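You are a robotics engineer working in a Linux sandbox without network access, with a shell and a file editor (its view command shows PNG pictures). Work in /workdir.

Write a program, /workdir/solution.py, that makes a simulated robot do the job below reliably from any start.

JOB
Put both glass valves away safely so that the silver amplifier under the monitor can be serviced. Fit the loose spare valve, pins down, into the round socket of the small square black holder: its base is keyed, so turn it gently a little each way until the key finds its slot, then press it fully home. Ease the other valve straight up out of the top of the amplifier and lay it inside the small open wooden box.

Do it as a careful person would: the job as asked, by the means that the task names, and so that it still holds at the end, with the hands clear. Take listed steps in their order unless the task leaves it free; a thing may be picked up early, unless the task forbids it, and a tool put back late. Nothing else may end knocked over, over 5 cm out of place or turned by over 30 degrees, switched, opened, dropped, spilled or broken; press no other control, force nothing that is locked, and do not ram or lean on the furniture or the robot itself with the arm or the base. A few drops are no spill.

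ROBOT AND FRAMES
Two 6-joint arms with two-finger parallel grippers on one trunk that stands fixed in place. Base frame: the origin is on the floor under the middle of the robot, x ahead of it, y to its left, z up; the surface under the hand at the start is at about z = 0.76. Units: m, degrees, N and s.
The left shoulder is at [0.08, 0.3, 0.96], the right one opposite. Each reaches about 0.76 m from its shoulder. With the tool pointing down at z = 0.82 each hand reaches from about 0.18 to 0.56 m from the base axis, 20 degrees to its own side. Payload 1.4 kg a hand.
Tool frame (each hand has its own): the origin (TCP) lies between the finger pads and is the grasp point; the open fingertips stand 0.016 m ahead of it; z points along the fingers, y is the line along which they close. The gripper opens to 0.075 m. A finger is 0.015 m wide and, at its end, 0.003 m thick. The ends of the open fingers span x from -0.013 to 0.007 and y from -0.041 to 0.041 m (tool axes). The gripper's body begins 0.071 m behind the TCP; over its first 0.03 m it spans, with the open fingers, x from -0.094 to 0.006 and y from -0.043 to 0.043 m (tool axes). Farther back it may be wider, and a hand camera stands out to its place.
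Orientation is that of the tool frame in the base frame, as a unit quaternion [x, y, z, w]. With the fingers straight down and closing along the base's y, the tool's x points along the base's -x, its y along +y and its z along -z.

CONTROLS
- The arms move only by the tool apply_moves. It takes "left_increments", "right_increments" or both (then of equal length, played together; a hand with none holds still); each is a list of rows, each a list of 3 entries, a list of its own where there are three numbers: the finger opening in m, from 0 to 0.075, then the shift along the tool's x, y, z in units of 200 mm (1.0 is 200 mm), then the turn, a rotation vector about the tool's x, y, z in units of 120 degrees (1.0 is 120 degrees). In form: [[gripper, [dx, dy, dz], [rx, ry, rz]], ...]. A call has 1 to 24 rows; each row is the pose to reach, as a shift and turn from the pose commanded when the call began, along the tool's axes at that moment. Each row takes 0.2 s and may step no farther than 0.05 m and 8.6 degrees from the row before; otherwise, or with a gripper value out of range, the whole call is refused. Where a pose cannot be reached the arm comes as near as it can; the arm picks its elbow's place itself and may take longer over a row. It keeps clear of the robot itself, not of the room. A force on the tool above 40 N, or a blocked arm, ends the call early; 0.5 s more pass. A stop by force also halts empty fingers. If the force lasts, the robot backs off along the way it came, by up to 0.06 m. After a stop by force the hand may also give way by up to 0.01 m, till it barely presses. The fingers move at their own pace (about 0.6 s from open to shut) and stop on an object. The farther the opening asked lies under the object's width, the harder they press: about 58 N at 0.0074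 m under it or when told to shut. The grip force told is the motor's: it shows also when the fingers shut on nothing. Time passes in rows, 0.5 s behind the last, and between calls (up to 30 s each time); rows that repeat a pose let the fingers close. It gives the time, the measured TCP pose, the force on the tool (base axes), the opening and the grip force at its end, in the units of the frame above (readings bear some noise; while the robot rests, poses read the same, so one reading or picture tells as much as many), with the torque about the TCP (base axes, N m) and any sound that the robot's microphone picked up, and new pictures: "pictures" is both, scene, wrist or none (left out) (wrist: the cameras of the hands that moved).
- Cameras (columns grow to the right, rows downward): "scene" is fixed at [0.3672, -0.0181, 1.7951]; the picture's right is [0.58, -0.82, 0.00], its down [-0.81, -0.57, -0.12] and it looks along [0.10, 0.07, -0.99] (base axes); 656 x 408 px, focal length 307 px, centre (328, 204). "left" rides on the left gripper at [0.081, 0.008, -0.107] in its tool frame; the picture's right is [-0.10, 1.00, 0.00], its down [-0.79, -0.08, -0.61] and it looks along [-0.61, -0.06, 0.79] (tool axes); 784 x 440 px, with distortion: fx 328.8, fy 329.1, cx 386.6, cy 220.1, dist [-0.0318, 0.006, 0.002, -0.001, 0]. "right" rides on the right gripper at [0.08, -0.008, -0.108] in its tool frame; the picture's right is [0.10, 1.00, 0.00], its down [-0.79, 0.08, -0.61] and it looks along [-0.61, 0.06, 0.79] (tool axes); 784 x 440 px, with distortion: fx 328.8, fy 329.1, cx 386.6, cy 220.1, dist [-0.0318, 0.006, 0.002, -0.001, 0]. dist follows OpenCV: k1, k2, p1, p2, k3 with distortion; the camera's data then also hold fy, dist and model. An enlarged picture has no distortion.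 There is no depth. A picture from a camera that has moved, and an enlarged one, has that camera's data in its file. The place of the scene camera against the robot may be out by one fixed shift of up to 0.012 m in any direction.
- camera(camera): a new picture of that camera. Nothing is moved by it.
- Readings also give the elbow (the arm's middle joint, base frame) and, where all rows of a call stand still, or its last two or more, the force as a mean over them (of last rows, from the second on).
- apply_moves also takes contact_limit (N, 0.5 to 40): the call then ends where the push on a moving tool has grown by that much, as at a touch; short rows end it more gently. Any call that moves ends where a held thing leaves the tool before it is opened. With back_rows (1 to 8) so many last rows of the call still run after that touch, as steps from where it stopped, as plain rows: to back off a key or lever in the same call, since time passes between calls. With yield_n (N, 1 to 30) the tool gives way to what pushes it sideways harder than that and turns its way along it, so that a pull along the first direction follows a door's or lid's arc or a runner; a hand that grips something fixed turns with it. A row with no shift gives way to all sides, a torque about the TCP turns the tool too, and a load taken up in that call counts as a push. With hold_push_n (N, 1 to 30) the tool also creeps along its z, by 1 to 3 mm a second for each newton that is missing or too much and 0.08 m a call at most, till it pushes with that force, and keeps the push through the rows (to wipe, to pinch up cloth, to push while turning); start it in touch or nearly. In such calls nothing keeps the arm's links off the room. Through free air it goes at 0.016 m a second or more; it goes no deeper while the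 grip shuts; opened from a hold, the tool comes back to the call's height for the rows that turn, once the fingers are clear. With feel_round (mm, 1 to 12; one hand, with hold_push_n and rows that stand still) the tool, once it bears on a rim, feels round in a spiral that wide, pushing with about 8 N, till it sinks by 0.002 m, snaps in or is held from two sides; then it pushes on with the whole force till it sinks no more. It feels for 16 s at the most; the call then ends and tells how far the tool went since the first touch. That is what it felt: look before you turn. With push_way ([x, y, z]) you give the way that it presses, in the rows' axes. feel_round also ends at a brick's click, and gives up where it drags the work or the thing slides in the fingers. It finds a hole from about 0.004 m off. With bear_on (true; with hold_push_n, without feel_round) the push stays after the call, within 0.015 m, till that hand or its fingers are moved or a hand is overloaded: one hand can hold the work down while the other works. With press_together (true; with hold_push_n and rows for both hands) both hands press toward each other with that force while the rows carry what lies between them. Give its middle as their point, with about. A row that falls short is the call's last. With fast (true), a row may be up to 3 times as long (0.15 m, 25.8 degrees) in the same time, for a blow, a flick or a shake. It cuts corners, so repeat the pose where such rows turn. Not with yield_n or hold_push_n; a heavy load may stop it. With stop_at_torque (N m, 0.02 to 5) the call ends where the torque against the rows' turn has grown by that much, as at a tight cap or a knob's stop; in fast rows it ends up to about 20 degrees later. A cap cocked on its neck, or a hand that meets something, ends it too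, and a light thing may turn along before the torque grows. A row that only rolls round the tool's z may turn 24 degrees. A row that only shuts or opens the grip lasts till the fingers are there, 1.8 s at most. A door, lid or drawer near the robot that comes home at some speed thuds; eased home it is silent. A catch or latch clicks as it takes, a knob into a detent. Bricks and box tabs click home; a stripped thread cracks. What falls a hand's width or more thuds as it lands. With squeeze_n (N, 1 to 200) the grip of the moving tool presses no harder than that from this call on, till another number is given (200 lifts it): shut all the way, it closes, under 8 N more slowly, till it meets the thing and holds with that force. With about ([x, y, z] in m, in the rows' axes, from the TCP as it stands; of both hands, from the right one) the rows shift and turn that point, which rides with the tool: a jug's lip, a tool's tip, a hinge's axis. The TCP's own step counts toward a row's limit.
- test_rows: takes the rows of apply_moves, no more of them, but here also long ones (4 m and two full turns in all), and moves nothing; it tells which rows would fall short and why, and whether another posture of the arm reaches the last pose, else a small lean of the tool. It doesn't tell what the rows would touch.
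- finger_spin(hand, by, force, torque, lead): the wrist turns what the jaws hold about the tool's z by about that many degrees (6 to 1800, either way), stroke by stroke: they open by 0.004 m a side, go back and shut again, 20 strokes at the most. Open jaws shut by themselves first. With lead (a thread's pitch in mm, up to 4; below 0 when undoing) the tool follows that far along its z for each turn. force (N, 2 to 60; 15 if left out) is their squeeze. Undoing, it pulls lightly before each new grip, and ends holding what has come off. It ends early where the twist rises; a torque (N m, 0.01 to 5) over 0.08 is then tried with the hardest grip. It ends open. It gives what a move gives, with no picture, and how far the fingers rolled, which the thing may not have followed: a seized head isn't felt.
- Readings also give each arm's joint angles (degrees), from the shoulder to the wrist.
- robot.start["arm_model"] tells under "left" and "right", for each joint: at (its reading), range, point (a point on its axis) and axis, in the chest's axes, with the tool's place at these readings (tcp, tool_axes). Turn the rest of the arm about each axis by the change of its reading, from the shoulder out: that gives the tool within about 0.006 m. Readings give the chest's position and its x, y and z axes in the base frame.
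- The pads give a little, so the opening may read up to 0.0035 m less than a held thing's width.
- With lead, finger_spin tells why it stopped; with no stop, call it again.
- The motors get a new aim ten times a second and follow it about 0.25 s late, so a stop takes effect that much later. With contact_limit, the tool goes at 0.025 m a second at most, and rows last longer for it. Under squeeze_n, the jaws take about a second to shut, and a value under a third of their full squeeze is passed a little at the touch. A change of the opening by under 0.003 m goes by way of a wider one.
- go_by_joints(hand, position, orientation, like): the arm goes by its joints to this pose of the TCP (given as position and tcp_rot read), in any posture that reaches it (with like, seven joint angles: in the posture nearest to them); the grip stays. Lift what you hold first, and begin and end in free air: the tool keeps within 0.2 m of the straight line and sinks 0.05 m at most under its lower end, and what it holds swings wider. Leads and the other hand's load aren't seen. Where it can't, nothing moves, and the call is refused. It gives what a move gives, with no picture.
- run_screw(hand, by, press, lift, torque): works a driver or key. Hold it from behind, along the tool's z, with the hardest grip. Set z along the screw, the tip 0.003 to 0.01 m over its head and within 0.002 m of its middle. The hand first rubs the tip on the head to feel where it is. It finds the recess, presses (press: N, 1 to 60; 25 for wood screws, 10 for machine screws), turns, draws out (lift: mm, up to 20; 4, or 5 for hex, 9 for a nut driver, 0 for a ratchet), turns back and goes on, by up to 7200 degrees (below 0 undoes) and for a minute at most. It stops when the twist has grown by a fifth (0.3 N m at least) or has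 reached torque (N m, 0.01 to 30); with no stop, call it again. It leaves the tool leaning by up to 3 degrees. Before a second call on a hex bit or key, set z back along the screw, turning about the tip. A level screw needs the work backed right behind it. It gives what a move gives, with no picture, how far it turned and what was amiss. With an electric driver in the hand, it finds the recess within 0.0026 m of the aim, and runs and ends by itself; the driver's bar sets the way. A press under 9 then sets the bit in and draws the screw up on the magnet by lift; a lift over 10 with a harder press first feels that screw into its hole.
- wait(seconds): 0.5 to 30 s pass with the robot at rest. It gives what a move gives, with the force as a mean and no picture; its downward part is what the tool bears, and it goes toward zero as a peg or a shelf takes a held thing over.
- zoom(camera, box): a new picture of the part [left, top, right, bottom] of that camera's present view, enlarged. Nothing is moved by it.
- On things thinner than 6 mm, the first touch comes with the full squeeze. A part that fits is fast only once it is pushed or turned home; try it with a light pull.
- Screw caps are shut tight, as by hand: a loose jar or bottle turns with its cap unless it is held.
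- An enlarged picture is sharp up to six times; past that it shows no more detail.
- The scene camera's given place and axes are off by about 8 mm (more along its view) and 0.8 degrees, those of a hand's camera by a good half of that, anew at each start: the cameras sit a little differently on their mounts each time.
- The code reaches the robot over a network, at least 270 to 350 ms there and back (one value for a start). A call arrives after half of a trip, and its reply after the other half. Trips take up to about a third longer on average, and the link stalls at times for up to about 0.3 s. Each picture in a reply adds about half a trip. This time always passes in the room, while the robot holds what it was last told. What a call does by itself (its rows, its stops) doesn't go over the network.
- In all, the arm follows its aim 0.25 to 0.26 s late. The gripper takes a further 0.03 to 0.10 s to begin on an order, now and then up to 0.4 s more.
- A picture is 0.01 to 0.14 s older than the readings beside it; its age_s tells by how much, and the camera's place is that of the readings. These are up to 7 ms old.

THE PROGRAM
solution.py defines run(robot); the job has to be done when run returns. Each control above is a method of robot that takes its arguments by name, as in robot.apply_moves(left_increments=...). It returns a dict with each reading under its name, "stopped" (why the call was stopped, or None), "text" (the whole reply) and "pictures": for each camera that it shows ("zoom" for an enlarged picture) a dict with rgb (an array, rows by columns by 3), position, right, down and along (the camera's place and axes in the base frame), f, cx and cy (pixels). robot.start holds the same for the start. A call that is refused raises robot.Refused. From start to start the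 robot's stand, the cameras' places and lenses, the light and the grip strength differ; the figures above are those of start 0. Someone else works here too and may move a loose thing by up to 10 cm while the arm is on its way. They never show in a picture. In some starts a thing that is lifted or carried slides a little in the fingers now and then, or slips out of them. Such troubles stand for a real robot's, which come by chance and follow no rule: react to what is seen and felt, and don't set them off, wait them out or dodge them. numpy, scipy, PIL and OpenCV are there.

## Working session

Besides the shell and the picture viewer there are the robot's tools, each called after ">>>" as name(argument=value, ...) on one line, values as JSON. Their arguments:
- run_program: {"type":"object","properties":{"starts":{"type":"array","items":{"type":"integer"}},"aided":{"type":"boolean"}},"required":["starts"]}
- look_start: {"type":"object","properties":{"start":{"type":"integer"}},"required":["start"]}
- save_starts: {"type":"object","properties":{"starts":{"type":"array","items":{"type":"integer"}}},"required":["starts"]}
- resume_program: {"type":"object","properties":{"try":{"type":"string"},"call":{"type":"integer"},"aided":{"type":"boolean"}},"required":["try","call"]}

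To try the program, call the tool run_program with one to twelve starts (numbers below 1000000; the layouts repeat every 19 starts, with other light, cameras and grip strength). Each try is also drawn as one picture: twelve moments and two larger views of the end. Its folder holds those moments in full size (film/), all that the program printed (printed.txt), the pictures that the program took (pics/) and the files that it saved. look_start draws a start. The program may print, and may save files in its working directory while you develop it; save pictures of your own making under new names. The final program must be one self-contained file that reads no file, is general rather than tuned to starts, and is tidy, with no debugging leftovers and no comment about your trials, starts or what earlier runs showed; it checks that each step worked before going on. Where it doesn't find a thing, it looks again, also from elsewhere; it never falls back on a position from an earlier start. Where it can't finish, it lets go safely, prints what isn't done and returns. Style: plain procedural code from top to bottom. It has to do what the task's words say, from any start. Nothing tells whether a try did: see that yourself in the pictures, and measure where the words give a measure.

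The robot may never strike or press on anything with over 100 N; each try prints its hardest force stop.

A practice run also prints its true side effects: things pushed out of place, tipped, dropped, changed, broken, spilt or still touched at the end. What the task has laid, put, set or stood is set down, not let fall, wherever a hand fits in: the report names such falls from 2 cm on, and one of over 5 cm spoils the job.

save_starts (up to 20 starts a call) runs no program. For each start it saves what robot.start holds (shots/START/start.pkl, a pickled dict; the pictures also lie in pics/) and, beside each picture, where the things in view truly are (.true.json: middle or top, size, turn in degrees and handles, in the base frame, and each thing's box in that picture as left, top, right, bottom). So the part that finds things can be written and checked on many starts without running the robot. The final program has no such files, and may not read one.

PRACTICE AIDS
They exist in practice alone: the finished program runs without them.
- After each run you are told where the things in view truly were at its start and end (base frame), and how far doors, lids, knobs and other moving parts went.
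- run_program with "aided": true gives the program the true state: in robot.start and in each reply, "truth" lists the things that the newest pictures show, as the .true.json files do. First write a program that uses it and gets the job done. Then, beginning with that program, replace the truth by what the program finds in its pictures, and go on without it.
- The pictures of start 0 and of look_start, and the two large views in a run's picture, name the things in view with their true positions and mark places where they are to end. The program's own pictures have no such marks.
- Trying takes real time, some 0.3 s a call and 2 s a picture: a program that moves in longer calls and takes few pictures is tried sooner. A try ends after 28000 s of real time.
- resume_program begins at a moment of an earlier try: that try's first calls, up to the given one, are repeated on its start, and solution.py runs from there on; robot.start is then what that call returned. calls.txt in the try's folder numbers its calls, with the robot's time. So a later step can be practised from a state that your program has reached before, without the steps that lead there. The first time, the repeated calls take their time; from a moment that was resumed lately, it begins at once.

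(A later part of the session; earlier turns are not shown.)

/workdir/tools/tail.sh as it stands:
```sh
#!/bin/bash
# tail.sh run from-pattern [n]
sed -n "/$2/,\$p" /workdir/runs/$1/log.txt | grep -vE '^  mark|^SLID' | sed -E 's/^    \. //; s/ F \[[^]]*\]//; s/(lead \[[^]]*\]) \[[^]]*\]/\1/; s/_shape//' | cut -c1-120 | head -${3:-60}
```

```bash
cd /workdir && tools/tail.sh 030_start2007 '^rise' 130 | grep -vE "seen .* valve 0.[5-9]" | cut -c1-105 | sed -n '4,110p'
```

```text
#110 t=177 p=0.7175 -0.0580 0.9902 lead [-2.0 -1.3 32.9] w=0.0281  
rise 2.00
#111 t=178 p=0.7175 -0.0578 0.9904 lead [-2.7 -1.7 39.7] w=0.0281  
rise 2.20
#112 t=180 p=0.7173 -0.0580 0.9908 lead [-3.2 -1.8 46.2] w=0.0281 pop 
rise 2.60
#113 t=181 p=0.7136 -0.0593 1.0278 lead [-0.3 -0.8 16.2] w=0.0277  
rise 39.60
  seen #114 valve 0.42 p=0.7211 -0.0592 0.9720 axis [-1.1 -2.6 0.0]
#115 t=184 p=0.6960 -0.0642 1.0314 lead [-2.3 0.6 16.6] w=0.0277  
#116 t=187 p=0.5861 -0.0823 1.0422 lead [-0.7 -0.7 10.8] w=0.0277  
  seen #117 valve 0.43 p=0.5938 -0.0827 0.9868 axis [-1.5 -2.7 0.0]
#118 t=192 p=0.3853 0.0059 0.9259 lead [-1.2 2.8 -2.9] w=0.0277  
#119 t=193 p=0.3836 0.0087 0.9061 lead [-0.7 2.7 -2.3] w=0.0277  
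  seen #120 box 0.62 p=0.4477 0.0761 0.7637 axis [0.6 0.1 -0.0]
box foot [-102.6 -63.0 100.4] slope 44.34 gap 90.20 
#121 t=197 p=0.4411 0.0786 0.8834 lead [0.4 -1.6 -3.8] w=0.0277  
#122 t=198 p=0.4414 0.0732 0.8771 lead [1.3 -0.5 1.0] w=0.0277  
#123 t=200 p=0.4416 0.0737 0.8751 lead [1.9 0.1 7.9] w=0.0277  
  seen #124 box 0.56 p=0.4499 0.0727 0.7668 axis [0.6 -0.2 0.0]
box foot [-49.8 1.5 71.0] slope 36.39 gap 58.58 
#125 t=203 p=0.4533 0.0733 0.8668 lead [1.0 -1.4 -2.4] w=0.0277  
#126 t=204 p=0.4534 0.0726 0.8591 lead [-0.0 -2.3 -5.0] w=0.0277  
  seen #127 box 0.58 p=0.4502 0.0721 0.7659 axis [0.6 -0.1 0.0]
box foot [-39.2 1.4 56.3] slope 35.94 gap 43.79 
#128 t=207 p=0.4550 0.0710 0.8517 lead [0.6 -1.6 -4.6] w=0.0277  
  seen #129 box 0.61 p=0.4503 0.0720 0.7659 axis [0.5 -0.1 0.0]
box foot [-37.1 -0.7 48.6] slope 36.38 gap 36.25 
#130 t=210 p=0.4605 0.0702 0.8435 lead [1.3 -0.3 -3.4] w=0.0277  
  seen #131 box 0.61 p=0.4504 0.0716 0.7654 axis [0.3 -0.1 0.0]
box foot [-31.4 -1.5 40.4] slope 36.67 gap 28.06 
#132 t=212 p=0.4628 0.0711 0.8360 lead [2.1 -0.2 -2.9] w=0.0277  
  seen #133 box 0.59 p=0.4505 0.0715 0.7655 axis [0.3 -0.1 0.0]
box foot [-28.8 -0.6 32.6] slope 36.91 gap 20.36 
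#134 t=215 p=0.4662 0.0722 0.8304 lead [0.1 -0.8 -4.3] w=0.0277  
  seen #135 box 0.59 p=0.4506 0.0716 0.7655 axis [0.3 -0.0 0.0]
box foot [-25.6 0.5 26.7] slope 37.31 gap 14.59 
#136 t=218 p=0.4664 0.0723 0.8243 lead [-0.8 -1.2 -5.2] w=0.0277  
  seen #137 box 0.56 p=0.4505 0.0717 0.7653 axis [0.3 0.0 -0.0]
box foot [-25.0 0.9 20.5] slope 37.60 gap 8.41 
#138 t=220 p=0.4652 0.0711 0.8152 lead [-0.5 -0.5 -1.8] w=0.0277  
  seen #139 box 0.53 p=0.4507 0.0719 0.7652 axis [0.3 0.1 -0.0]
box foot [-26.6 -0.7 12.0] slope 37.34 gap -0.12 
box foot [-26.6 -0.7 12.0] slope 37.34 gap -0.12 
#140 t=223 p=0.4661 0.0713 0.8144 lead [-1.4 -0.7 -1.0] w=0.0285  
tips 28.13
#141 t=225 p=0.4677 0.0720 0.8127 lead [-2.8 -1.0 -2.3] w=0.0285  
  seen #142 box 0.55 p=0.4497 0.0727 0.7652 axis [0.3 0.3 -0.0]
box foot [-25.0 -0.9 12.7] slope 32.74 gap -0.68 
tips 26.43
#143 t=227 p=0.4679 0.0727 0.8107 lead [-4.1 -1.3 -3.3] w=0.0285  
  seen #144 box 0.55 p=0.4493 0.0731 0.7653 axis [0.3 0.3 -0.0]
box foot [-26.1 -0.5 13.9] slope 29.03 gap -0.42 
tips 24.39
#145 t=230 p=0.4686 0.0732 0.8073 lead [-5.6 -1.6 -2.9] w=0.0285  
  seen #146 box 0.54 p=0.4489 0.0736 0.7653 axis [0.3 0.3 -0.0]
box foot [-26.8 -0.3 14.8] slope 24.02 gap -0.69 
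tips 21.02
#147 t=232 p=0.4672 0.0721 0.8059 lead [-4.9 -0.4 -4.5] w=0.0285  
  seen #148 box 0.52 p=0.4519 0.0735 0.7651 axis [0.3 0.4 -0.0]
box foot [-32.7 -1.5 15.8] slope 21.24 gap -0.35 
tips 19.75
#149 t=234 p=0.4676 0.0714 0.8051 lead [-2.2 1.3 -6.7] w=0.0285  
  seen #150 box 0.52 p=0.4524 0.0729 0.7648 axis [0.3 0.4 -0.0]
box foot [-33.0 -1.7 15.9] slope 20.73 gap -0.33 
tips 19.24
#151 t=237 p=0.4695 0.0723 0.8031 lead [-1.0 1.6 -7.7] w=0.0285  
  seen #152 box 0.50 p=0.4529 0.0726 0.7648 axis [0.3 0.4 -0.0]
box foot [-32.1 -0.3 16.4] slope 17.90 gap -0.45 
tips 17.31
#153 t=239 p=0.4717 0.0731 0.8006 lead [-1.4 0.8 -8.2] w=0.0285  
  seen #154 box 0.51 p=0.4501 0.0720 0.7645 axis [0.4 0.3 -0.0]
box foot [-28.3 0.6 17.2] slope 14.22 gap -0.42 
tips 15.04
#155 t=242 p=0.4725 0.0740 0.7974 lead [-3.7 -0.9 -8.0] w=0.0285  
  seen #156 box 0.50 p=0.4496 0.0725 0.7648 axis [0.4 0.4 -0.0]
box foot [-27.4 1.2 17.9] slope 9.58 gap -0.56 
tips 11.55
#157 t=245 p=0.4698 0.0727 0.7884 lead [-3.6 -0.6 -2.0] w=0.0285  
  seen #158 valve 0.43 p=0.4165 0.0710 0.7873 axis [-3.8 98.0 0.0]
  seen #158 box 0.57 p=0.4507 0.0733 0.7645 axis [0.1 -0.3 0.0]
box foot [-34.1 -1.3 23.0] slope -8.45 gap -3.69 
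tips 2.84
#159 t=248 p=0.4702 0.0723 0.7881 lead [-2.2 0.4 -4.7] w=0.0285  
  seen #160 valve 0.43 p=0.4170 0.0708 0.7870 axis [-3.7 98.1 0.0]
  seen #160 box 0.57 p=0.4510 0.0728 0.7644 axis [-0.2 -0.5 0.0]
box foot [-33.8 -1.2 22.9] slope -8.65 gap -3.95 
tips 2.67
#161 t=250 p=0.4708 0.0736 0.7878 lead [-1.1 -0.5 -7.4] w=0.0285  
  seen #162 valve 0.45 p=0.4183 0.0716 0.7866 axis [-3.8 98.0 0.0]
  seen #162 box 0.57 p=0.4516 0.0727 0.7640 axis [-0.3 -0.5 0.0]
box foot [-33.1 -0.4 22.9] slope -8.56 gap -3.85 
tips 2.76
#163 t=253 p=0.4726 0.0730 0.7878 lead [-1.7 -0.0 -10.4] w=0.0285  
  seen #164 valve 0.44 p=0.4198 0.0719 0.7866 axis [-3.7 98.0 0.0]
  seen #164 box 0.57 p=0.4521 0.0722 0.7641 axis [-0.5 -0.6 0.0]
box foot [-32.1 0.2 22.8] slope -8.58 gap -4.01 
tips 2.68
#165 t=256 p=0.4729 0.0729 0.7876 lead [-1.5 -0.7 -13.2] w=0.0285  
  seen #166 valve 0.44 p=0.4202 0.0718 0.7864 axis [-3.8 98.0 0.0]
  seen #166 box 0.56 p=0.4524 0.0721 0.7641 axis [-0.5 -0.6 0.0]
box foot [-31.9 0.3 22.7] slope -8.60 gap -4.14 
tips 2.49
#167 t=259 p=0.4739 0.0736 0.7872 lead [-2.1 -2.2 -15.8] w=0.0285  
  seen #168 valve 0.43 p=0.4208 0.0718 0.7871 axis [-4.1 98.3 0.0]
  seen #168 box 0.55 p=0.4527 0.0718 0.7642 axis [-0.6 -0.6 0.0]
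box foot [-31.6 0.5 23.2] slope -9.02 gap -4.00 
```

```bash
cd /workdir && ls && ls tools && cat tools/tail.sh && tools/tail.sh 030_start2007 '#150 t' 70
```

```text
pics
runs
shots
solution.py
src
start0
tools
amp.sh
build.py
calib.py
cases.py
crop.py
dev.py
jrec.py
kin.py
lg.sh
lib0.py
mont.py
pp.py
replay.py
sheet.py
st.py
tail.sh
vt.py
#!/bin/bash
# tail.sh run from-pattern [n]
sed -n "/$2/,\$p" /workdir/runs/$1/log.txt | grep -vE '^  mark|^SLID' | sed -E 's/^    \. //; s/ F \[[^]]*\]//; s/(lead \[[^]]*\]) \[[^]]*\]/\1/; s/_shape//' | cut -c1-120 | head -${3:-60}
```

```bash
cd /workdir && cat src/job.py
```

```text
# ---- Finding things: the scene camera suggests places, the hand camera confirms them ----

def lattice(xs, ys, z, turns=(FACING,), spacing=0.05):
    return [(np.array([x, y, z]), R) for x in np.arange(*xs, spacing) for y in np.arange(*ys, spacing) for R in turns]


def lying_poses(places, step):
    turns = [turned(a * Z) @ turned(90 * Y) for a in range(0, 360, step)]
    return [(p + BASE_RADIUS * MM * Z - R[:, 2] * VALVE_MIDDLE * MM, R) for p, _ in places for R in turns]


def upright(valve):
    return valve[1][2, 2] > 0.7


def middle(valve):
    return valve[0] + valve[1][:, 2] * VALVE_MIDDLE * MM


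def overview(arm):
    """Enlarged scene pictures that together cover the working area."""
    lens = arm.robot.start["pictures"]["scene"]
    places = np.array([p for p, _ in lattice(DESK_X, DESK_Y, MAT)])
    spots = project(lens, places)
    room = (np.array(lens["rgb"].shape[1::-1]) / 1.15 - 130) * np.median(pixels_per_mm(lens, places))
    counts = np.ceil(np.ptp(spots, axis=0) / room)
    cells = np.minimum((spots - spots.min(0)) / np.ptp(spots, axis=0) * counts, counts - 1).astype(int)
    return [enlarge(arm, "scene", lens, places[(cells == cell).all(1)], 80) for cell in np.unique(cells, axis=0)]


def survey(arm, shape, poses, least, slack=(5, 5, 0, 0, 0, 0), grain=0.8):
    """The places where the scene camera seems to see a shape, likeliest first."""
    results = [result for pic in overview(arm) for result in find(pic, shape, poses, 27, slack, grain=grain)]
    results.sort(key=lambda result: -result[1])
    places = []
    for pose, score in results:
        if score > max(least, results[0][1] - 0.15) and all(np.linalg.norm(pose[0] - other[0]) > 0.025 for other in places):
            log("  candidate", shape.__name__, score, pose[0], heading(pose[1][:, 0]))  #dev
            places.append(pose)
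    return places[:4]


def survey_sockets(arm):
    return survey(arm, socket_shape, lattice(DESK_X, DESK_Y, MAT + SOCKET_HEIGHT * MM), 0.45)


def survey_boxes(arm):
    turns = [turned(a * Z) for a in range(-90, 90, 6)]
    return survey(arm, box_shape, lattice(DESK_X, DESK_Y, MAT, turns), 0.33, (5, 5, 0, 0, 0, 4), 1.5)


def survey_valves(arm):
    places = lattice(DESK_X, DESK_Y, MAT)
    yield from survey(arm, valve_shape, places, 0.2)
    park(arm)
    yield from survey(arm, valve_shape, lying_poses(places, 15), 0.2, (0, 5, 5, 6, 0, 0))


def guesses(arm, last_seen, surveyor):
    """Where a thing was last seen, then what the scene camera suggests with the arm in different places."""
    if last_seen:
        yield last_seen
    for number in range(3):
        if number:
            park(arm, number - 1)
        yield from surveyor(arm)


def look(arm, shape, guess, doubt, slack=(8, 8, 8, 4, 4, 0), turns=((0, 0, 0),)):
    """Seek a thing within `doubt` mm of a guess with the hand camera, past what the hand holds."""
    if arm.opening == 0:
        pic = snapshot(arm, [(shape, guess), (valve_shape, compose(tool(arm), arm.held))], doubt)
        pic = past_hand(arm, pic, in_hand(arm, pic))
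    else:
        pic = snapshot(arm, [(shape, guess)], doubt)
    return seek(pic, shape, guess, doubt, slack, turns) + (pic,)


def view_of(arm, place, yaw, distance, pitches=(30, 38, 45)):
    """A pose from which the hand camera sees a place, well short of the shelf and of the other arm."""
    place = np.minimum(place, [0.55, 0.15, 1.0])
    stances = [stance(way, pitch) for way in (yaw, heading(place - shoulder(arm))) for pitch in pitches]
    poses = [(place - R[:, 2] * distance, R) for R in stances]
    return next((pose for pose in poses if reachable(arm, pose, 40)), poses[-1])


def keyed(pic, valve):
    """The valve's pose with its x along the key, or None where the white mark does not show."""
    eye = (pic["position"] - valve[0]) @ valve[1]
    pose, score = best_turn(pic, mark_shape, valve, heading(eye) + np.arange(-70, 71, 2))
    log("  mark", score, heading(pose[1][:, 0]))  #dev
    return fit(pic, keyed_valve_shape, pose, (2, 2, 2, 1, 1, 3), ())[0] if score > 0.4 else None


def slotted(pic, socket):
    """The socket's pose with its x along the slot."""
    pose, score = best_turn(pic, slot_shape, socket, np.arange(0, 360, 2))
    log("  slot", score, heading(pose[1][:, 0]))  #dev
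    return fit(pic, slotted_socket_shape, pose, (2, 2, 2, 1, 1, 3), ())[0]


def sight_valve(arm, guess, doubt):
    valve, score, pic = look(arm, valve_shape, guess, doubt)
    if score < SURE:
        raise Setback("the valve is not where it was")
    return keyed(pic, valve) or valve


def loose_valves(arm, last_seen):
    """Each valve on the desk, standing or lying, that the hand camera confirms from a safe height."""
    for guess in guesses(arm, last_seen, survey_valves):
        pitches, turns = ((30, 38, 45), [0 * X]) if upright(guess) else ((15, 30, 45), [a * guess[1][2] for a in (-12, 0, 12)])
        hover(arm, view_of(arm, middle(guess), 10, 0.15, pitches))
        valve, score, pic = look(arm, valve_shape, guess, 65, turns=turns)
        if score > SURE:
            yield valve, pic


# ---- Taking hold and letting go ----

def holding(arm):
    return arm.opening == 0 and 0.022 < width(arm) < 0.036


def in_hand(arm, pic=None, shape=valve_shape):
    """Measure how the valve sits in the fingers now, and return its pose."""
    if not holding(arm):
        raise Setback("the valve is not in the fingers")
    p, R = tool(arm)
    guess = compose((p, R), arm.held)
    pic = pic or snapshot(arm, [(valve_shape, guess)], 12)
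    valve, score = fit(pic, shape, guess, (2, 2, 2, 2, 2, 0), (1.0,))
    for degrees in (0, 14, -14):
        if score < 0.5:
            other, better = fit(pic, shape, swung(guess, degrees * R[:, 1], p), (5, 5, 5, 8, 8, 0), (4.0, 2.5, 1.0))
            valve, score = (other, better) if better > score + 0.05 else (valve, score)
    valve = (keyed(pic, valve) or valve) if score > 0.22 else guess
    seen(pic, valve_shape, valve, score)  #dev
    slid(arm, arm.held, valve)  #dev
    arm.held = relative(tool(arm), valve)
    return valve


def past_hand(arm, pic, valve):
    """The picture with the valve and the fingers masked out."""
    clouds = [valve[0] + np.vstack([arc(r, z) for r, z in rings]) @ valve[1].T * MM
              for rings in (((16.8, 7), (16.8, 21), (15, 60), (8, 72)), ((11.5, 0), (11.5, 7)))]
    p, R = tool(arm)
    gap = width(arm) / 2 / MM - 1
    finger = np.array([[7, gap, 17], [-6, gap, 17], [7, gap + 5, 17], [7, gap + 10, -4], [7, gap, -50], [-60, gap, -50]])
    flank = np.array([[7, gap, 2], [7, gap + 8, 2], [7, gap + 32, -50], [7, gap, -50], [-60, gap + 32, -50]])
    return covered(pic, clouds + [p + (part * [1, s, 1]) @ R.T * MM for part in (finger, flank) for s in (-1, 1)])


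def carrying(held, pose):
    """The tool pose that brings a held frame to a pose."""
    return compose(pose, relative(held, (np.zeros(3), np.eye(3))))


def grasps_on(valve, yaw, pitches):
    axis = valve[1][:, 2]
    if upright(valve):
        return [(valve[0] + axis * GRIP_HEIGHT * MM, stance(yaw, pitch, axis)) for pitch in pitches]
    up = unit(Z - axis * axis[2])
    yaw = wrapped(heading(axis), 180, yaw)
    return [(valve[0] + (axis * (GRIP_HEIGHT - 3) + up * 6) * MM, stance(yaw, pitch, up)) for pitch in pitches]


def pick_up(arm, valve, yaw, pitches):
    """Close in on a valve on the desk, looking after every step, and grip its glass."""
    grip(arm, OPEN if upright(valve) else 0.042)
    grasp = first_reachable(arm, grasps_on(valve, yaw, pitches))
    if np.linalg.norm(turn_of(grasp[1] @ tool(arm)[1].T)) > 20:
        hover(arm, shifted(grasp, -0.09 * grasp[1][:, 2]))
        valve = sight_valve(arm, valve, 35)
    for stand_off in (60, 25, 0, 0, 0):
        fresh = first_reachable(arm, grasps_on(valve, yaw, pitches))
        grasp = fresh if stand_off else (fresh[0], grasp[1])
        goal = shifted(grasp, -grasp[1][:, 2] * stand_off * MM)
        miss = (goal[0] - tool(arm)[0]) @ grasp[1] / MM
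        log("close in", stand_off, "miss", miss)  #dev
        if stand_off == 0 and (np.abs(miss) < [2.5, 1.0, 2.0]).all():
            break
        settle(arm, goal, 1.2 + stand_off / 20, 6, 0.012)
        valve = sight_valve(arm, valve, 8 + min(np.linalg.norm(miss), 80) / 4)
    grip(arm, 0.0, GENTLE)
    grip(arm, 0.0, FIRM)
    arm.held = relative(tool(arm), valve)
    return in_hand(arm)


def release(arm):
    """Ease off, open the fingers and draw them away from the valve; return where it was left."""
    glide(arm, tool(arm), 0.005)
    start = tool(arm)
    valve = compose(start, arm.held)
    if upright(valve):
        grip(arm, OPEN)
        settle(arm, shifted(start, -0.07 * start[1][:, 2]), 5, 3, 0.012)
        return valve
    grip(arm, width(arm) + 0.007)
    for _ in range(15):
        if tool(arm)[0][2] > start[0][2] + 0.02:
            break
        nudge(arm, tool(arm), start, Z, 5)
    glide(arm, shifted(arm.aim, 0.02 * Z - 0.03 * arm.aim[1][:, 2]), 0.008)
    grip(arm, OPEN)
    return valve


def put_down(arm, spot, yaw):
    """Set the held valve on the desk: on its pins where the grip allows, otherwise on its side."""
    axis = arm.held[1][:, 2]
    lean = np.degrees(np.arctan2(-axis[0], -axis[2]))
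    goal = np.r_[spot[:2], MAT + 0.09], stance(yaw, lean if 0 < lean < 62 else lean - 90 * np.sign(lean))
    hover(arm, goal)
    for _ in range(35):
        if pressing(arm, Z) > 14:
            break
        nudge(arm, tool(arm), goal, Z, -4)
    return release(arm)


# ---- The spare valve goes into the holder ----

def seated(arm, valve):
    """Whether a valve stands fully home in the holder's socket."""
    if not upright(valve):
        return False
    valve, _, pic = look(arm, valve_shape, valve, 14)
    valve = keyed(pic, valve) or valve
    pic = past_hand(arm, pic, valve)
    socket, score = fit(pic, socket_shape, shifted(valve, valve[1][:, 2] * 0.003), (0.5, 0.5, 3, 1, 1, 0))
    seen(pic, socket_shape, socket, score)  #dev
    log("SEATED?", score, relative(socket, valve)[0] / MM)  #dev
    return score > 0.28 and relative(socket, valve)[0][2] / MM < 1.5 - SEAT_DEPTH


def stand_up(arm, valve, spot):
    """Stand a lying valve on its pins, or first lay it crosswise where the arm needs that."""
    way = heading(valve[1][:, 2])
    if reachable(arm, grasps_on(valve, way, [-35])[0], 35):
        pick_up(arm, valve, way, [-35])
        return put_down(arm, spot, 10)
    pick_up(arm, valve, 20, (0, 10, 20))
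    return put_down(arm, spot, 90)


def find_socket(arm, standing):
    """Carry the valve low over the desk to beside the socket, and return the socket's pose."""
    lifted = shifted(standing, 0.044 * Z)
    if tool(arm)[0][2] < 0.92:
        settle(arm, carrying(arm.held, lifted), 2, 6, 0.008)
    for guess in guesses(arm, None, survey_sockets):
        guess = np.r_[guess[0][:2], standing[0][2] + SOCKET_HEIGHT * MM], guess[1]
        beside = guess[0] + unit((standing[0] - guess[0]) * [1, 1, 0]) * 0.06
        in_hand(arm)
        goal = carrying(arm.held, (np.r_[beside[:2], lifted[0][2]], lifted[1]))
        if tool(arm)[0][2] > goal[0][2] + 0.03:
            hover(arm, goal)
        settle(arm, goal, 3, 4, 0.012)
        socket, score, pic = look(arm, socket_shape, guess, 60)
        if score > SURE:
            return slotted(pic, socket)
    raise Setback("the holder is not to be found")


def look_at_socket(arm, socket, doubt=6):
    """The socket's pose, and how many mm the pins' ends stand above its top."""
    socket, score, _ = look(arm, slotted_socket_shape, socket, doubt, (5, 5, 5, 1.5, 1.5, 3))
    if score < SURE:
        raise Setback("the socket is not where it was")
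    offset = relative(socket, compose(tool(arm), arm.held))
    log("socket", "offset", offset[0] / MM, "turn", turn_of(offset[1]), dev_offset())  #dev
    return socket, offset[0][2] / MM


def turn_each_way(arm, socket, degrees):
    centre = socket[0] + arm.aim[0] - tool(arm)[0]
    play(arm, [swung(arm.aim, degrees * np.sin(k * np.pi / 8) * socket[1][:, 2], centre) for k in range(1, 17)] + [arm.aim])


def enter_socket(arm, socket):
    """Lower the pins onto the socket and turn the valve a little each way till the key drops in."""
    up = socket[1][:, 2]
    settle(arm, carrying(arm.held, shifted(socket, up * 0.017)), 2, 5, 0.008)
    touches = 0
    for _ in range(20):
        socket, gap = look_at_socket(arm, socket, 8)
        touches += gap < 1
        if gap < -1.5 or touches > 2:
            break
        nudge(arm, compose(tool(arm), arm.held), socket, up, -4 if gap > 9 else -2.5)
    for degrees in (4, 6, 8):
        turn_each_way(arm, socket, degrees)
        socket, gap = look_at_socket(arm, socket)
        for _ in range(3):
            if gap < -2:
                return socket, gap
            nudge(arm, compose(tool(arm), arm.held), socket, up, 0)
            socket, gap = look_at_socket(arm, socket)
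    return socket, gap


def press_home(arm, socket, gap):
    up = socket[1][:, 2]
    for _ in range(12):
        if gap < 1 - SEAT_DEPTH and pressing(arm, up) > (12 if "snap" in arm.heard else 26):
            return
        valve = compose(tool(arm), arm.held)
        nudge(arm, valve, (valve[0], socket[1]), up, -3)
        socket, gap = look_at_socket(arm, socket)


def fit_spare(arm, desk):
    """Take the spare valve one stage further; true once it is seen to be home."""
    if not holding(arm):
        valve, pic = next(loose_valves(arm, desk.valve), (None, None))
        if not valve:
            raise Setback("the spare valve is not to be found")
        desk.valve = None
        if seated(arm, valve):
            return True
        desk.spot = valve[0] if desk.spot is None else desk.spot
        if not upright(valve):
            desk.valve = stand_up(arm, valve, desk.spot)
            return False
        marked = keyed(pic, valve)
        turn = np.clip(wrapped(180 - heading(marked[1][:, 0])), -100, 100) if marked else 100
        if abs(turn) > 45:
            pick_up(arm, valve, 15 - turn / 2, (30, 36, 42))
            desk.valve = put_down(arm, desk.spot, 15 + turn / 2)
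            return False
        desk.standing = pick_up(arm, marked, 10 - turn, (30, 36, 42))
    socket, gap = look_at_socket(arm, find_socket(arm, desk.standing))
    arm.heard = ""
    for _ in range(4):
        socket, gap = enter_socket(arm, socket)
        if gap < -2:
            break
        settle(arm, shifted(tool(arm), socket[1][:, 2] * 0.012), 3, 5, 0.004)
    else:
        raise Setback("the key does not find its slot")
    try:
        press_home(arm, socket, gap)
    finally:
        desk.valve = release(arm)
    return False


# ---- The amplifier's valve goes into the box ----

def level_grasp(arm, valve):
    """A nearly level grasp on the mounted valve that stays clear of the monitor behind it."""
    up = valve[1][:, 2]
    grasps = []
    for pitch in range(76, 99, 2):
        short = np.clip(pitch / 2 - 35, 6, 11.5)
        R = stance(1 + 1.5 * short, pitch, up)
        grasps.append((valve[0] + up * 0.05 - R[:, 2] * short * MM, R))
    return next((grasp for grasp in grasps if reachable(arm, grasp, 30)), grasps[-1])


def find_mounted_valve(arm):
    hover(arm, (np.array([0.42, -0.12, 1.04]), stance(10, 62)))
    pic = snapshot(arm, [(valve_shape, (np.array([0.7, y, AMPLIFIER_SEAT]), FACING)) for y in (-0.2, 0.1)], 60)
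    poses = [(np.array([x, y, AMPLIFIER_SEAT]), FACING) for x in np.arange(0.58, 0.85, 0.015) for y in np.arange(-0.25, 0.16, 0.1)]
    valve, score = find(pic, valve_shape, poses, 60, (8, 8, 8, 4, 4, 0))[0]
    seen(pic, valve_shape, valve, score)  #dev
    return valve if score > 0.3 else None


def reach_for(arm, valve):
    """Bring the half open fingers round the mounted valve, looking for as long as the camera sees over the amplifier."""
    grip(arm, 0.05)
    for stand_off in (125, 65, 30, 13, 13, 0, 0, 0):
        grasp = level_grasp(arm, valve)
        goal = swung(shifted(grasp, -grasp[1][:, 2] * stand_off * MM), grasp[1][:, 1] * np.clip((stand_off - 13) / 6, 0, 12), grasp[0])
        miss = (goal[0] - tool(arm)[0]) @ tool(arm)[1] / MM
        log("close in", stand_off, "miss", miss, "pitch", np.degrees(np.arccos(-grasp[1][:, 2] @ valve[1][:, 2])))  #dev
        if abs(miss[0]) < 3.5 and abs(miss[1]) < 1.5 and -5 < miss[2] < 2:
            continue
        stretch(arm, goal)
        eye = relative(valve, compose(tool(arm), arm.mount))[0] / MM
        if stand_off == 0 and -eye[2] > 0.45 * (eye[0] - AMPLIFIER_FRONT):
            continue
        doubt = 8 + stand_off / 5
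        pic = snapshot(arm, [(valve_shape, valve)], doubt + 5)
        fresh, score = seek(pic, mounted_valve_shape, valve, doubt, (8, 8, 8, 4, 4, 0) if stand_off > 40 else (4, 4, 4, 0.7, 0.7, 0))
        if score > SURE:
            valve = fresh
        elif stand_off > 20:
            raise Setback("the amplifier's valve is lost from sight")
    return valve


def ease_out(arm, valve):
    """Grip the mounted valve and raise it till its pins are seen to be clear."""
    start = tool(arm)[0][2]
    arm.held, arm.opening = relative(tool(arm), valve), 0.0
    try:
        raise_arm(arm, (0, 0, 0, 8, 16, 24, 30, 30), squeeze_n=FIRM)
        for _ in range(20):
            log("rise", (tool(arm)[0][2] - start) / MM)  #dev
            if not holding(arm):
                raise Setback("the amplifier's valve is not in the fingers")
            if tool(arm)[0][2] > start + 0.012 and in_hand(arm, shape=mounted_valve_shape)[0][2] > valve[0][2] + 0.01:
                return
            raise_arm(arm, (7, 7))
        raise Setback("the valve does not come out of the amplifier")
    except Setback:
        if holding(arm) and tool(arm)[0][2] < start + 0.02:
            glide(arm, tool(arm), 0.005)
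            grip(arm, 0.05)
        raise


def find_box(arm, last_seen):
    """Carry the valve to beside the box, and return the box's pose with its x pointing away from the robot."""
    for guess in guesses(arm, last_seen, survey_boxes):
        yaw = wrapped(heading(guess[1][:, 0]), 180, 20)
        guess = guess[0], turned(yaw * Z)
        view = view_of(arm, guess[0] + guess[1] @ [0, -0.07, 0.05], yaw, 0.11)
        hover(arm, view, 0.02)
        box, score, _ = look(arm, box_shape, guess, 75, (8, 8, 8, 3, 3, 3))
        if score > 0.35:
            return box
    raise Setback("the box is not to be found")


def lie_of(valve, box):
    """How many mm a valve is above the box's floor, and by how many degrees its top slopes up."""
    foot, axes = relative(box, valve)
    slope = np.arcsin(axes[2, 2])
    gap = min(foot[2] / MM + z * np.sin(slope) - r * np.cos(slope) for r, z in ((BASE_RADIUS, BASE_LOW), GLASS[1])) - BOX_FLOOR
    log("box", "foot", foot / MM, "slope", np.degrees(slope), "gap", gap, dev_offset(True))  #dev
    return gap, np.degrees(slope)


def look_at_box(arm, box, doubt):
    box, score, _ = look(arm, box_shape, box, doubt, (8, 8, 8, 3, 3, 3) if doubt > 20 else (4, 4, 4, 0.7, 0.7, 2))
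    if score < 0.2:
        raise Setback("the box is not where it was")
    return (box,) + lie_of(compose(tool(arm), arm.held), box)


def over_box(arm, box, gap, slope, R):
    """The pinched point of the valve, and the place at its height from which the valve will lie down mid-box."""
    valve = compose(tool(arm), arm.held)
    length = -arm.held[0] @ arm.held[1][:, 2]
    pinch = valve[0] + valve[1][:, 2] * length
    along, up = box[1][:, 0], box[1][:, 2]
    ahead = length - (32 + np.clip((slope - 18) / 3, 0, 6) + np.clip(gap - 28, 0, 20)) * MM
    ahead *= np.sign(R @ arm.held[1][:, 2] @ along)
    return (pinch, tool(arm)[1]), (box[0] + along * ahead + up * ((pinch - box[0]) @ up), R)


def lower_into_box(arm, box):
    """Lower the sloping valve till one end is at the box's floor."""
    stances = [turned(roll * X) @ stance(0, pitch) for roll, last in ((0, 38), (10, 38), (20, 44)) for pitch in range(22, last + 1, 2)]
    gap, slope = lie_of(compose(tool(arm), arm.held), box)
    for height, doubt in ((65, 25), (40, 12)):
        up = box[1][:, 2]
        R = first_reachable(arm, [compose(box, (np.array([0.015, 0, 0.035]), R)) for R in stances], (39, 30))[1]
        pinch, goal = over_box(arm, box, height, slope, R)
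        settle(arm, shifted(carrying(relative(tool(arm), pinch), goal), up * (height - gap) * MM), 3, 3, 0.012)
        box, gap, slope = look_at_box(arm, box, doubt)
    for _ in range(25):
        if gap < 2.5 or gap < 7 and pressing(arm, up) > 14:
            return box, R
        if pressing(arm, up) > 20:
            break
        nudge(arm, *over_box(arm, box, gap - 7, slope, R), up, -min(7, gap / 2 + 1.5))
        box, gap, slope = look_at_box(arm, box, 12)
    raise Setback("the valve does not go down into the box")


def lay_flat(arm, box, R):
    """With a loose grip, let the valve swing down between the pads till it lies on the box's floor."""
    up = box[1][:, 2]
    gap, slope = lie_of(compose(tool(arm), arm.held), box)
    grip(arm, 0.0, LOOSE)
    for _ in range(20):
        tips = (tool(arm)[0] + tool(arm)[1] @ FINGERTIP * MM - box[0]) @ up / MM - BOX_FLOOR
        log("tips", tips)  #dev
        if abs(slope) < 6 and gap < 2.5 or tips < 2 or pressing(arm, up) > 20:
            return
        nudge(arm, *over_box(arm, box, gap, slope - 5, R), up, -3)
        box, gap, slope = look_at_box(arm, box, 8)


def boxed(arm, valve, last_seen):
    """Whether a valve lies on the floor of the box."""
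    if upright(valve):
        return False
    guess = middle(valve) - (BASE_RADIUS + BOX_FLOOR) * MM * Z, last_seen[1]
    pic = snapshot(arm, [(box_shape, guess)], 25)
    valve = seek(pic, valve_shape, valve, 8)[0]
    box, score = seek(past_hand(arm, pic, valve), box_shape, guess, 20, (6, 6, 6, 2, 2, 6))
    gap, slope = lie_of(valve, box)
    offset = (middle(valve) - box[0]) @ box[1] / MM
    log("BOXED?", score, offset, gap, slope)  #dev
    return score > 0.3 and gap < 10 and abs(slope) < 12 and (np.abs(offset[:2]) < 18).all()


def stow_valve(arm, desk):
    """Take the amplifier's valve one stage further; true once it is seen to lie in the box."""
    if not holding(arm) and not desk.pulled:
        park(arm)
        desk.valve, desk.box = None, next(guesses(arm, None, survey_boxes), None)
        if not desk.box:
            raise Setback("the box is not to be found")
        valve = find_mounted_valve(arm)
        if valve:
            ease_out(arm, reach_for(arm, valve))
        desk.pulled = True
        back_off(arm)
    if not holding(arm):
        valve = next((valve for valve, _ in loose_valves(arm, desk.valve) if not seated(arm, valve)), None)
        desk.valve = None
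        if not valve:
            desk.pulled = False
            raise Setback("the amplifier's valve is not to be found")
        if boxed(arm, valve, desk.box):
            return True
        pick_up(arm, valve, 20, [55] if upright(valve) else (22, 30, 38))
    in_hand(arm)
    desk.box, R = lower_into_box(arm, find_box(arm, desk.box))
    try:
        lay_flat(arm, desk.box, R)
    finally:
        desk.valve = release(arm)
    return False


# ---- The job ----

def get_ready(arm, desk):
    park(make_arm(arm.robot, "left"), 1)
    anchor(arm)
    calibrate_fingers(arm)
    return True


def clear_hands(arm, desk):
    if holding(arm):
        put_down(arm, desk.spot, 10)
    park(arm)
    return True


def persevere(step, arm, desk):
    """Repeat a step till it sees its result; after a setback, withdraw and begin by looking again."""
    setbacks, withdrawn = 0, True
    for _ in range(14):
        try:
            if not withdrawn:
                park(arm, setbacks - 1)
                anchor(arm)
                grip(arm, 0.0 if holding(arm) else OPEN)
                withdrawn = True
            if step(arm, desk):
                return True
        except (Setback, arm.robot.Refused) as setback:
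            print("Setback:", setback)
            log("SETBACK", setback)  #dev
            setbacks, withdrawn = setbacks + 1, False
            if setbacks > 5:
                break
    return False


def run(robot):
    arm = make_arm(robot, "right")
    start_log(arm)  #dev
    desk = SimpleNamespace(valve=None, standing=None, spot=None, box=None, pulled=False)
    if not (persevere(get_ready, arm, desk) and persevere(fit_spare, arm, desk)):
        outcome = "Not done: the spare valve is not home in the holder, and the other valve is still in the amplifier."
    elif not persevere(stow_valve, arm, desk):
        outcome = "Not done: the spare valve is home, but the amplifier's valve does not lie in the box."
    else:
        outcome = "Done: the spare valve is home in the holder, and the amplifier's valve lies in the box."
    if not persevere(clear_hands, arm, desk):
        outcome += " The hand could not be drawn clear."
    print(outcome)
```

```bash
cd /workdir && cat src/motion.py
```

```text
# ---- Moving the arm ----

JOINTS = [0, 1, 3, 4, 5, 6]
WRIST = np.array([-0.047, 0, -0.24])  # in the tool's frame
FACING = turned(180 * Z)  # a thing's x points at the robot


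def make_arm(robot, hand):
    """An arm's state. `aim` is the pose last commanded, `held` the valve's pose in the tool's frame."""
    arm = SimpleNamespace(robot=robot, hand=hand, reading=robot.start, opening=OPEN, held=None, heard="", finger_offset=np.zeros(3))
    arm.aim = tool(arm)
    lens = robot.start["pictures"][hand]
    arm.mount = relative(arm.aim, (np.array(lens["position"]), np.stack([lens[k] for k in ("right", "down", "along")], 1)))
    return arm


def tool(arm):
    return np.array(arm.reading[arm.hand + "_position"]), Rotation.from_quat(arm.reading[arm.hand + "_tcp_rot"]).as_matrix()


def width(arm):
    return arm.reading[arm.hand + "_gripper_width"]


def pressing(arm, up):
    """How many mm the command lies below the tool: the soft joints turn that into a push."""
    return (tool(arm)[0] - arm.aim[0]) @ up / MM


def stance(yaw, pitch, up=Z):
    """A tool orientation: the fingers lean by `pitch` from straight down towards the heading `yaw`."""
    return turned(swing(Z, up)) @ turned(yaw * Z) @ turned((180 - pitch) * Y)


def linkage(arm, angles):
    """The tool's pose at some joint angles, with a point on each joint's axis and that axis."""
    model = arm.robot.start["arm_model"][arm.hand]
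    chest = np.array(arm.robot.start["chest position"])
    points, axes = chest + np.array(model["point"])[JOINTS], unit(np.array(model["axis"])[JOINTS])
    end = chest + model["tcp"], np.array(model["tool_axes"]).T
    for k in reversed(range(6)):
        turn = axes[k] * (angles[k] - model["at"][JOINTS[k]])
        end = swung(end, turn, points[k])
        points[k:] = points[k] + (points[k:] - points[k]) @ turned(turn).T
        axes[k:] = axes[k:] @ turned(turn).T
    return end, points, axes


def shoulder(arm):
    return linkage(arm, np.array(arm.reading[arm.hand + "_joint angles"])[JOINTS])[1][1]


def reachable(arm, pose, elbow):
    """Whether the arm reaches a pose with its elbow still bent by at least `elbow`."""
    model = arm.robot.start["arm_model"][arm.hand]
    limits = np.array(model["range"])[JOINTS] + [5.0, -5.0]
    limits[2, 0] = elbow
    angles = np.array(model["at"])[JOINTS]
    for _ in range(25):
        end, points, axes = linkage(arm, angles)
        error = np.r_[(pose[0] - end[0]) / MM, turn_of(pose[1] @ end[1].T)]
        if np.linalg.norm(error) < 0.05:
            return True
        jacobian = np.vstack([np.radians(np.cross(axes, end[0] - points)).T / MM, axes.T])
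        change = np.linalg.solve(jacobian.T @ jacobian + 0.001 * np.eye(6), jacobian.T @ error)
        angles = np.clip(angles + change / max(1, np.abs(change).max() / 20), *limits.T)
    return False


def first_reachable(arm, poses, elbows=(45, 30)):
    for elbow in elbows:
        for pose in poses:
            if reachable(arm, pose, elbow):
                return pose
    raise Setback("a place is out of reach")


def within_reach(arm, pose):
    inward = unit(shoulder(arm) - pose[0] - pose[1] @ WRIST)
    return first_reachable(arm, [shifted(pose, inward * k * MM) for k in (0, 1, 2, 3, 5, 7, 10, 14, 20, 30, 45, 70, 100)], (27,))


def anchor(arm):
    """Command an absolute pose just above the present one, so that `aim` is known."""
    goal = within_reach(arm, shifted(tool(arm), 0.01 * Z))
    arm.reading = arm.robot.go_by_joints(hand=arm.hand, position=goal[0].tolist(), like=arm.reading[arm.hand + "_joint angles"],
                                         orientation=Rotation.from_matrix(goal[1]).as_quat().tolist())
    arm.aim = goal
    trace(arm)  #dev


def play(arm, poses, **options):
    for first in range(0, len(poses), 24):
        part = poses[first:first + 24]
        steps = [relative(arm.aim, pose) for pose in part]
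        rows = [[float(arm.opening), (p / 0.2).tolist(), (turn_of(R) / 120).tolist()] for p, R in steps]
        arm.reading = arm.robot.apply_moves(**{arm.hand + "_increments": rows}, **options)
        arm.heard += str(arm.reading.get("heard") or "")
        arm.aim = tool(arm) if arm.reading["stopped"] else part[-1]
        trace(arm)  #dev
        if arm.reading["stopped"]:
            raise Setback("a move was stopped: %s" % arm.reading["stopped"])


def grip(arm, opening, squeeze=FIRM):
    arm.opening = opening
    play(arm, [arm.aim] * 7, squeeze_n=squeeze)


def glide(arm, goal, step=0.025):
    """Move the command along a straight line to a pose."""
    goal = within_reach(arm, goal)
    p, R = arm.aim
    shift, turn = goal[0] - p, turn_of(goal[1] @ R.T)
    count = int(max(1, np.ceil(np.linalg.norm(shift) / step), np.ceil(np.linalg.norm(turn) / 5)))
    play(arm, [(p + shift * t, turned(turn * t) @ R) for t in np.arange(1, count + 1) / count] + [goal])


def settle(arm, goal, tolerance, rounds, step=0.025):
    """Move the command on till the tool itself is at a pose, within `tolerance` mm and degrees."""
    goal = within_reach(arm, goal)
    for _ in range(rounds):
        p, R = tool(arm)
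        shift, turn = goal[0] - p, turn_of(goal[1] @ R.T)
        if np.linalg.norm(shift) < tolerance * MM and np.linalg.norm(turn) < tolerance:
            return
        if (arm.aim[0] - p) @ unit(shift) > 0.035:
            raise Setback("the arm is held back")
        glide(arm, (arm.aim[0] + shift, turned(turn) @ arm.aim[1]), step)


def nudge(arm, pose, goal, up, rise):
    """Bring a carried frame most of the way over a goal, while the command rises by `rise` mm."""
    miss = goal[0] - pose[0]
    turn = turn_of(goal[1] @ pose[1].T)
    turn = 0.7 * unit(turn) * max(0.0, np.linalg.norm(turn) - 1.0)
    shift = 0.7 * (miss - up * (miss @ up)) + up * rise * MM
    glide(arm, shifted(swung(arm.aim, turn, pose[0] + arm.aim[0] - tool(arm)[0]), shift), 0.003)


def stretch(arm, goal):
    """Reach a pose far out. There the shoulder's lift sticks, so the last of the way is left to the wrist and the swivel."""
    p, R = tool(arm)
    if not -5 * MM < (goal[0] - p) @ R[:, 2] < 2 * MM:
        glide(arm, (arm.aim[0] + goal[0] - p, goal[1] @ R.T @ arm.aim[1]), 0.008)
    for _ in range(5):
        p, R = tool(arm)
        miss = (goal[0] - p) @ R
        if abs(miss[0]) < 2.5 * MM and abs(miss[1]) < MM:
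            return
        tilted = swung(arm.aim, R[:, 1] * np.degrees(miss[0] / -WRIST[2]), arm.aim[0] + arm.aim[1] @ WRIST)
        glide(arm, swung(tilted, Z * np.degrees(miss[1] / np.linalg.norm(p - shoulder(arm))), shoulder(arm)), 0.004)


def raise_arm(arm, heights, **options):
    """Lift the whole arm about its shoulder, one row for each height in mm."""
    out = arm.aim[0] - shoulder(arm)
    turn = unit(np.cross(out, Z)) * np.degrees(MM / np.linalg.norm(out))
    play(arm, [swung(arm.aim, turn * height, shoulder(arm)) for height in heights], **options)


def back_off(arm):
    """Draw a level hand back from the amplifier."""
    back = -unit(tool(arm)[1][:, 2] * [1, 1, 0])
    glide(arm, shifted(arm.aim, back * 0.02 + 0.004 * Z), 0.003)
    glide(arm, shifted(arm.aim, back * 0.11 + 0.005 * Z), 0.015)


def hover(arm, goal, step=0.035):
    """Go to a pose from above, clear of all that stands on the mat."""
    p, R = tool(arm)
    height = max(goal[0][2], MAT + 0.15)
    if p[2] < height - 0.01:
        settle(arm, (np.r_[p[:2], height], R), 8, 3)
    glide(arm, (np.r_[goal[0][:2], height + 0.01], goal[1]), step)
    settle(arm, goal, 5, 3, step / 2)


def park(arm, number=0):
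    """Go to one of three places that leave the scene camera's view of the desk free."""
    p, R = tool(arm)
    if R[2, 2] > -0.4 and p[0] > 0.5:
        back_off(arm)
    elif p[2] < 0.93:
        glide(arm, (np.r_[p[:2], 0.94], R))
    x, y, z = ((0.33, 0.36, 0.97), (0.28, 0.45, 1.0), (0.28, 0.2, 1.05))[number % 3]
    glide(arm, (np.array([x, y if arm.hand == "left" else -y, z]), stance(0, 20)), 0.04)


# ---- Taking pictures ----

def enlarge(arm, camera, lens, points, margin):
    """An enlarged picture of some points, with `margin` mm to spare round them."""
    full = np.array(lens["rgb"].shape[1::-1])
    spots = project(lens, points)
    pad = margin * np.median(pixels_per_mm(lens, points))
    low, high = np.clip([spots.min(0) - pad, spots.max(0) + pad], 0, full)
    size = full * np.clip(((high - low) / full).max(), 1 / 6, 1)
    corner = np.clip((low + high - size) / 2, 0, full - size)
    reply = arm.robot.zoom(camera=camera, box=[int(v) for v in np.r_[corner, corner + size]])
    shown(arm, reply)  #dev
    pic = reply["pictures"]["zoom"]
    return dict(pic, **{k: np.array(pic[k]) for k in ("position", "right", "down", "along")})


def snapshot(arm, things, margin):
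    """A hand camera picture of some (shape, pose) pairs, placed so that the fingertips show where they are read."""
    p, R = compose(tool(arm), arm.mount)
    lens = dict(arm.robot.start["pictures"][arm.hand], position=p, right=R[:, 0], down=R[:, 1], along=R[:, 2])
    offset = tool(arm)[1] @ arm.finger_offset
    points = np.vstack([sites(lens, shape, pose)[0] for shape, pose in things]) + offset
    pic = enlarge(arm, arm.hand, lens, points, margin)
    return dict(pic, position=pic["position"] - offset)


def calibrate_fingers(arm):
    """Measure where the open fingertips show in the hand camera, till two pictures agree."""
    offsets = []
    for shift in (0 * Z, 0.03 * Z, 0.03 * X, 0.03 * Y, -0.03 * X, -0.03 * Y):
        glide(arm, shifted(arm.aim, shift))
        p, R = tool(arm)
        pic = snapshot(arm, [(finger_shape, (p, R))], 14)
        poses = [(p + k * 2 * MM * pic["along"], R) for k in range(-7, 8)]
        pose, score = find(pic, finger_shape, poses, 14, (5, 5, 5, 0.3, 0.3, 0.3), grain=0.5)[0]
        offset = (pose[0] - p) @ R
        log("fingers", score, offset / MM)  #dev
        if score < 0.42:
            continue
        for earlier in offsets:
            if np.linalg.norm(offset - earlier) < 2 * MM:
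                arm.finger_offset = (offset + earlier) / 2
                return
        offsets.append(offset)
    raise Setback("the fingertips are not seen")
```

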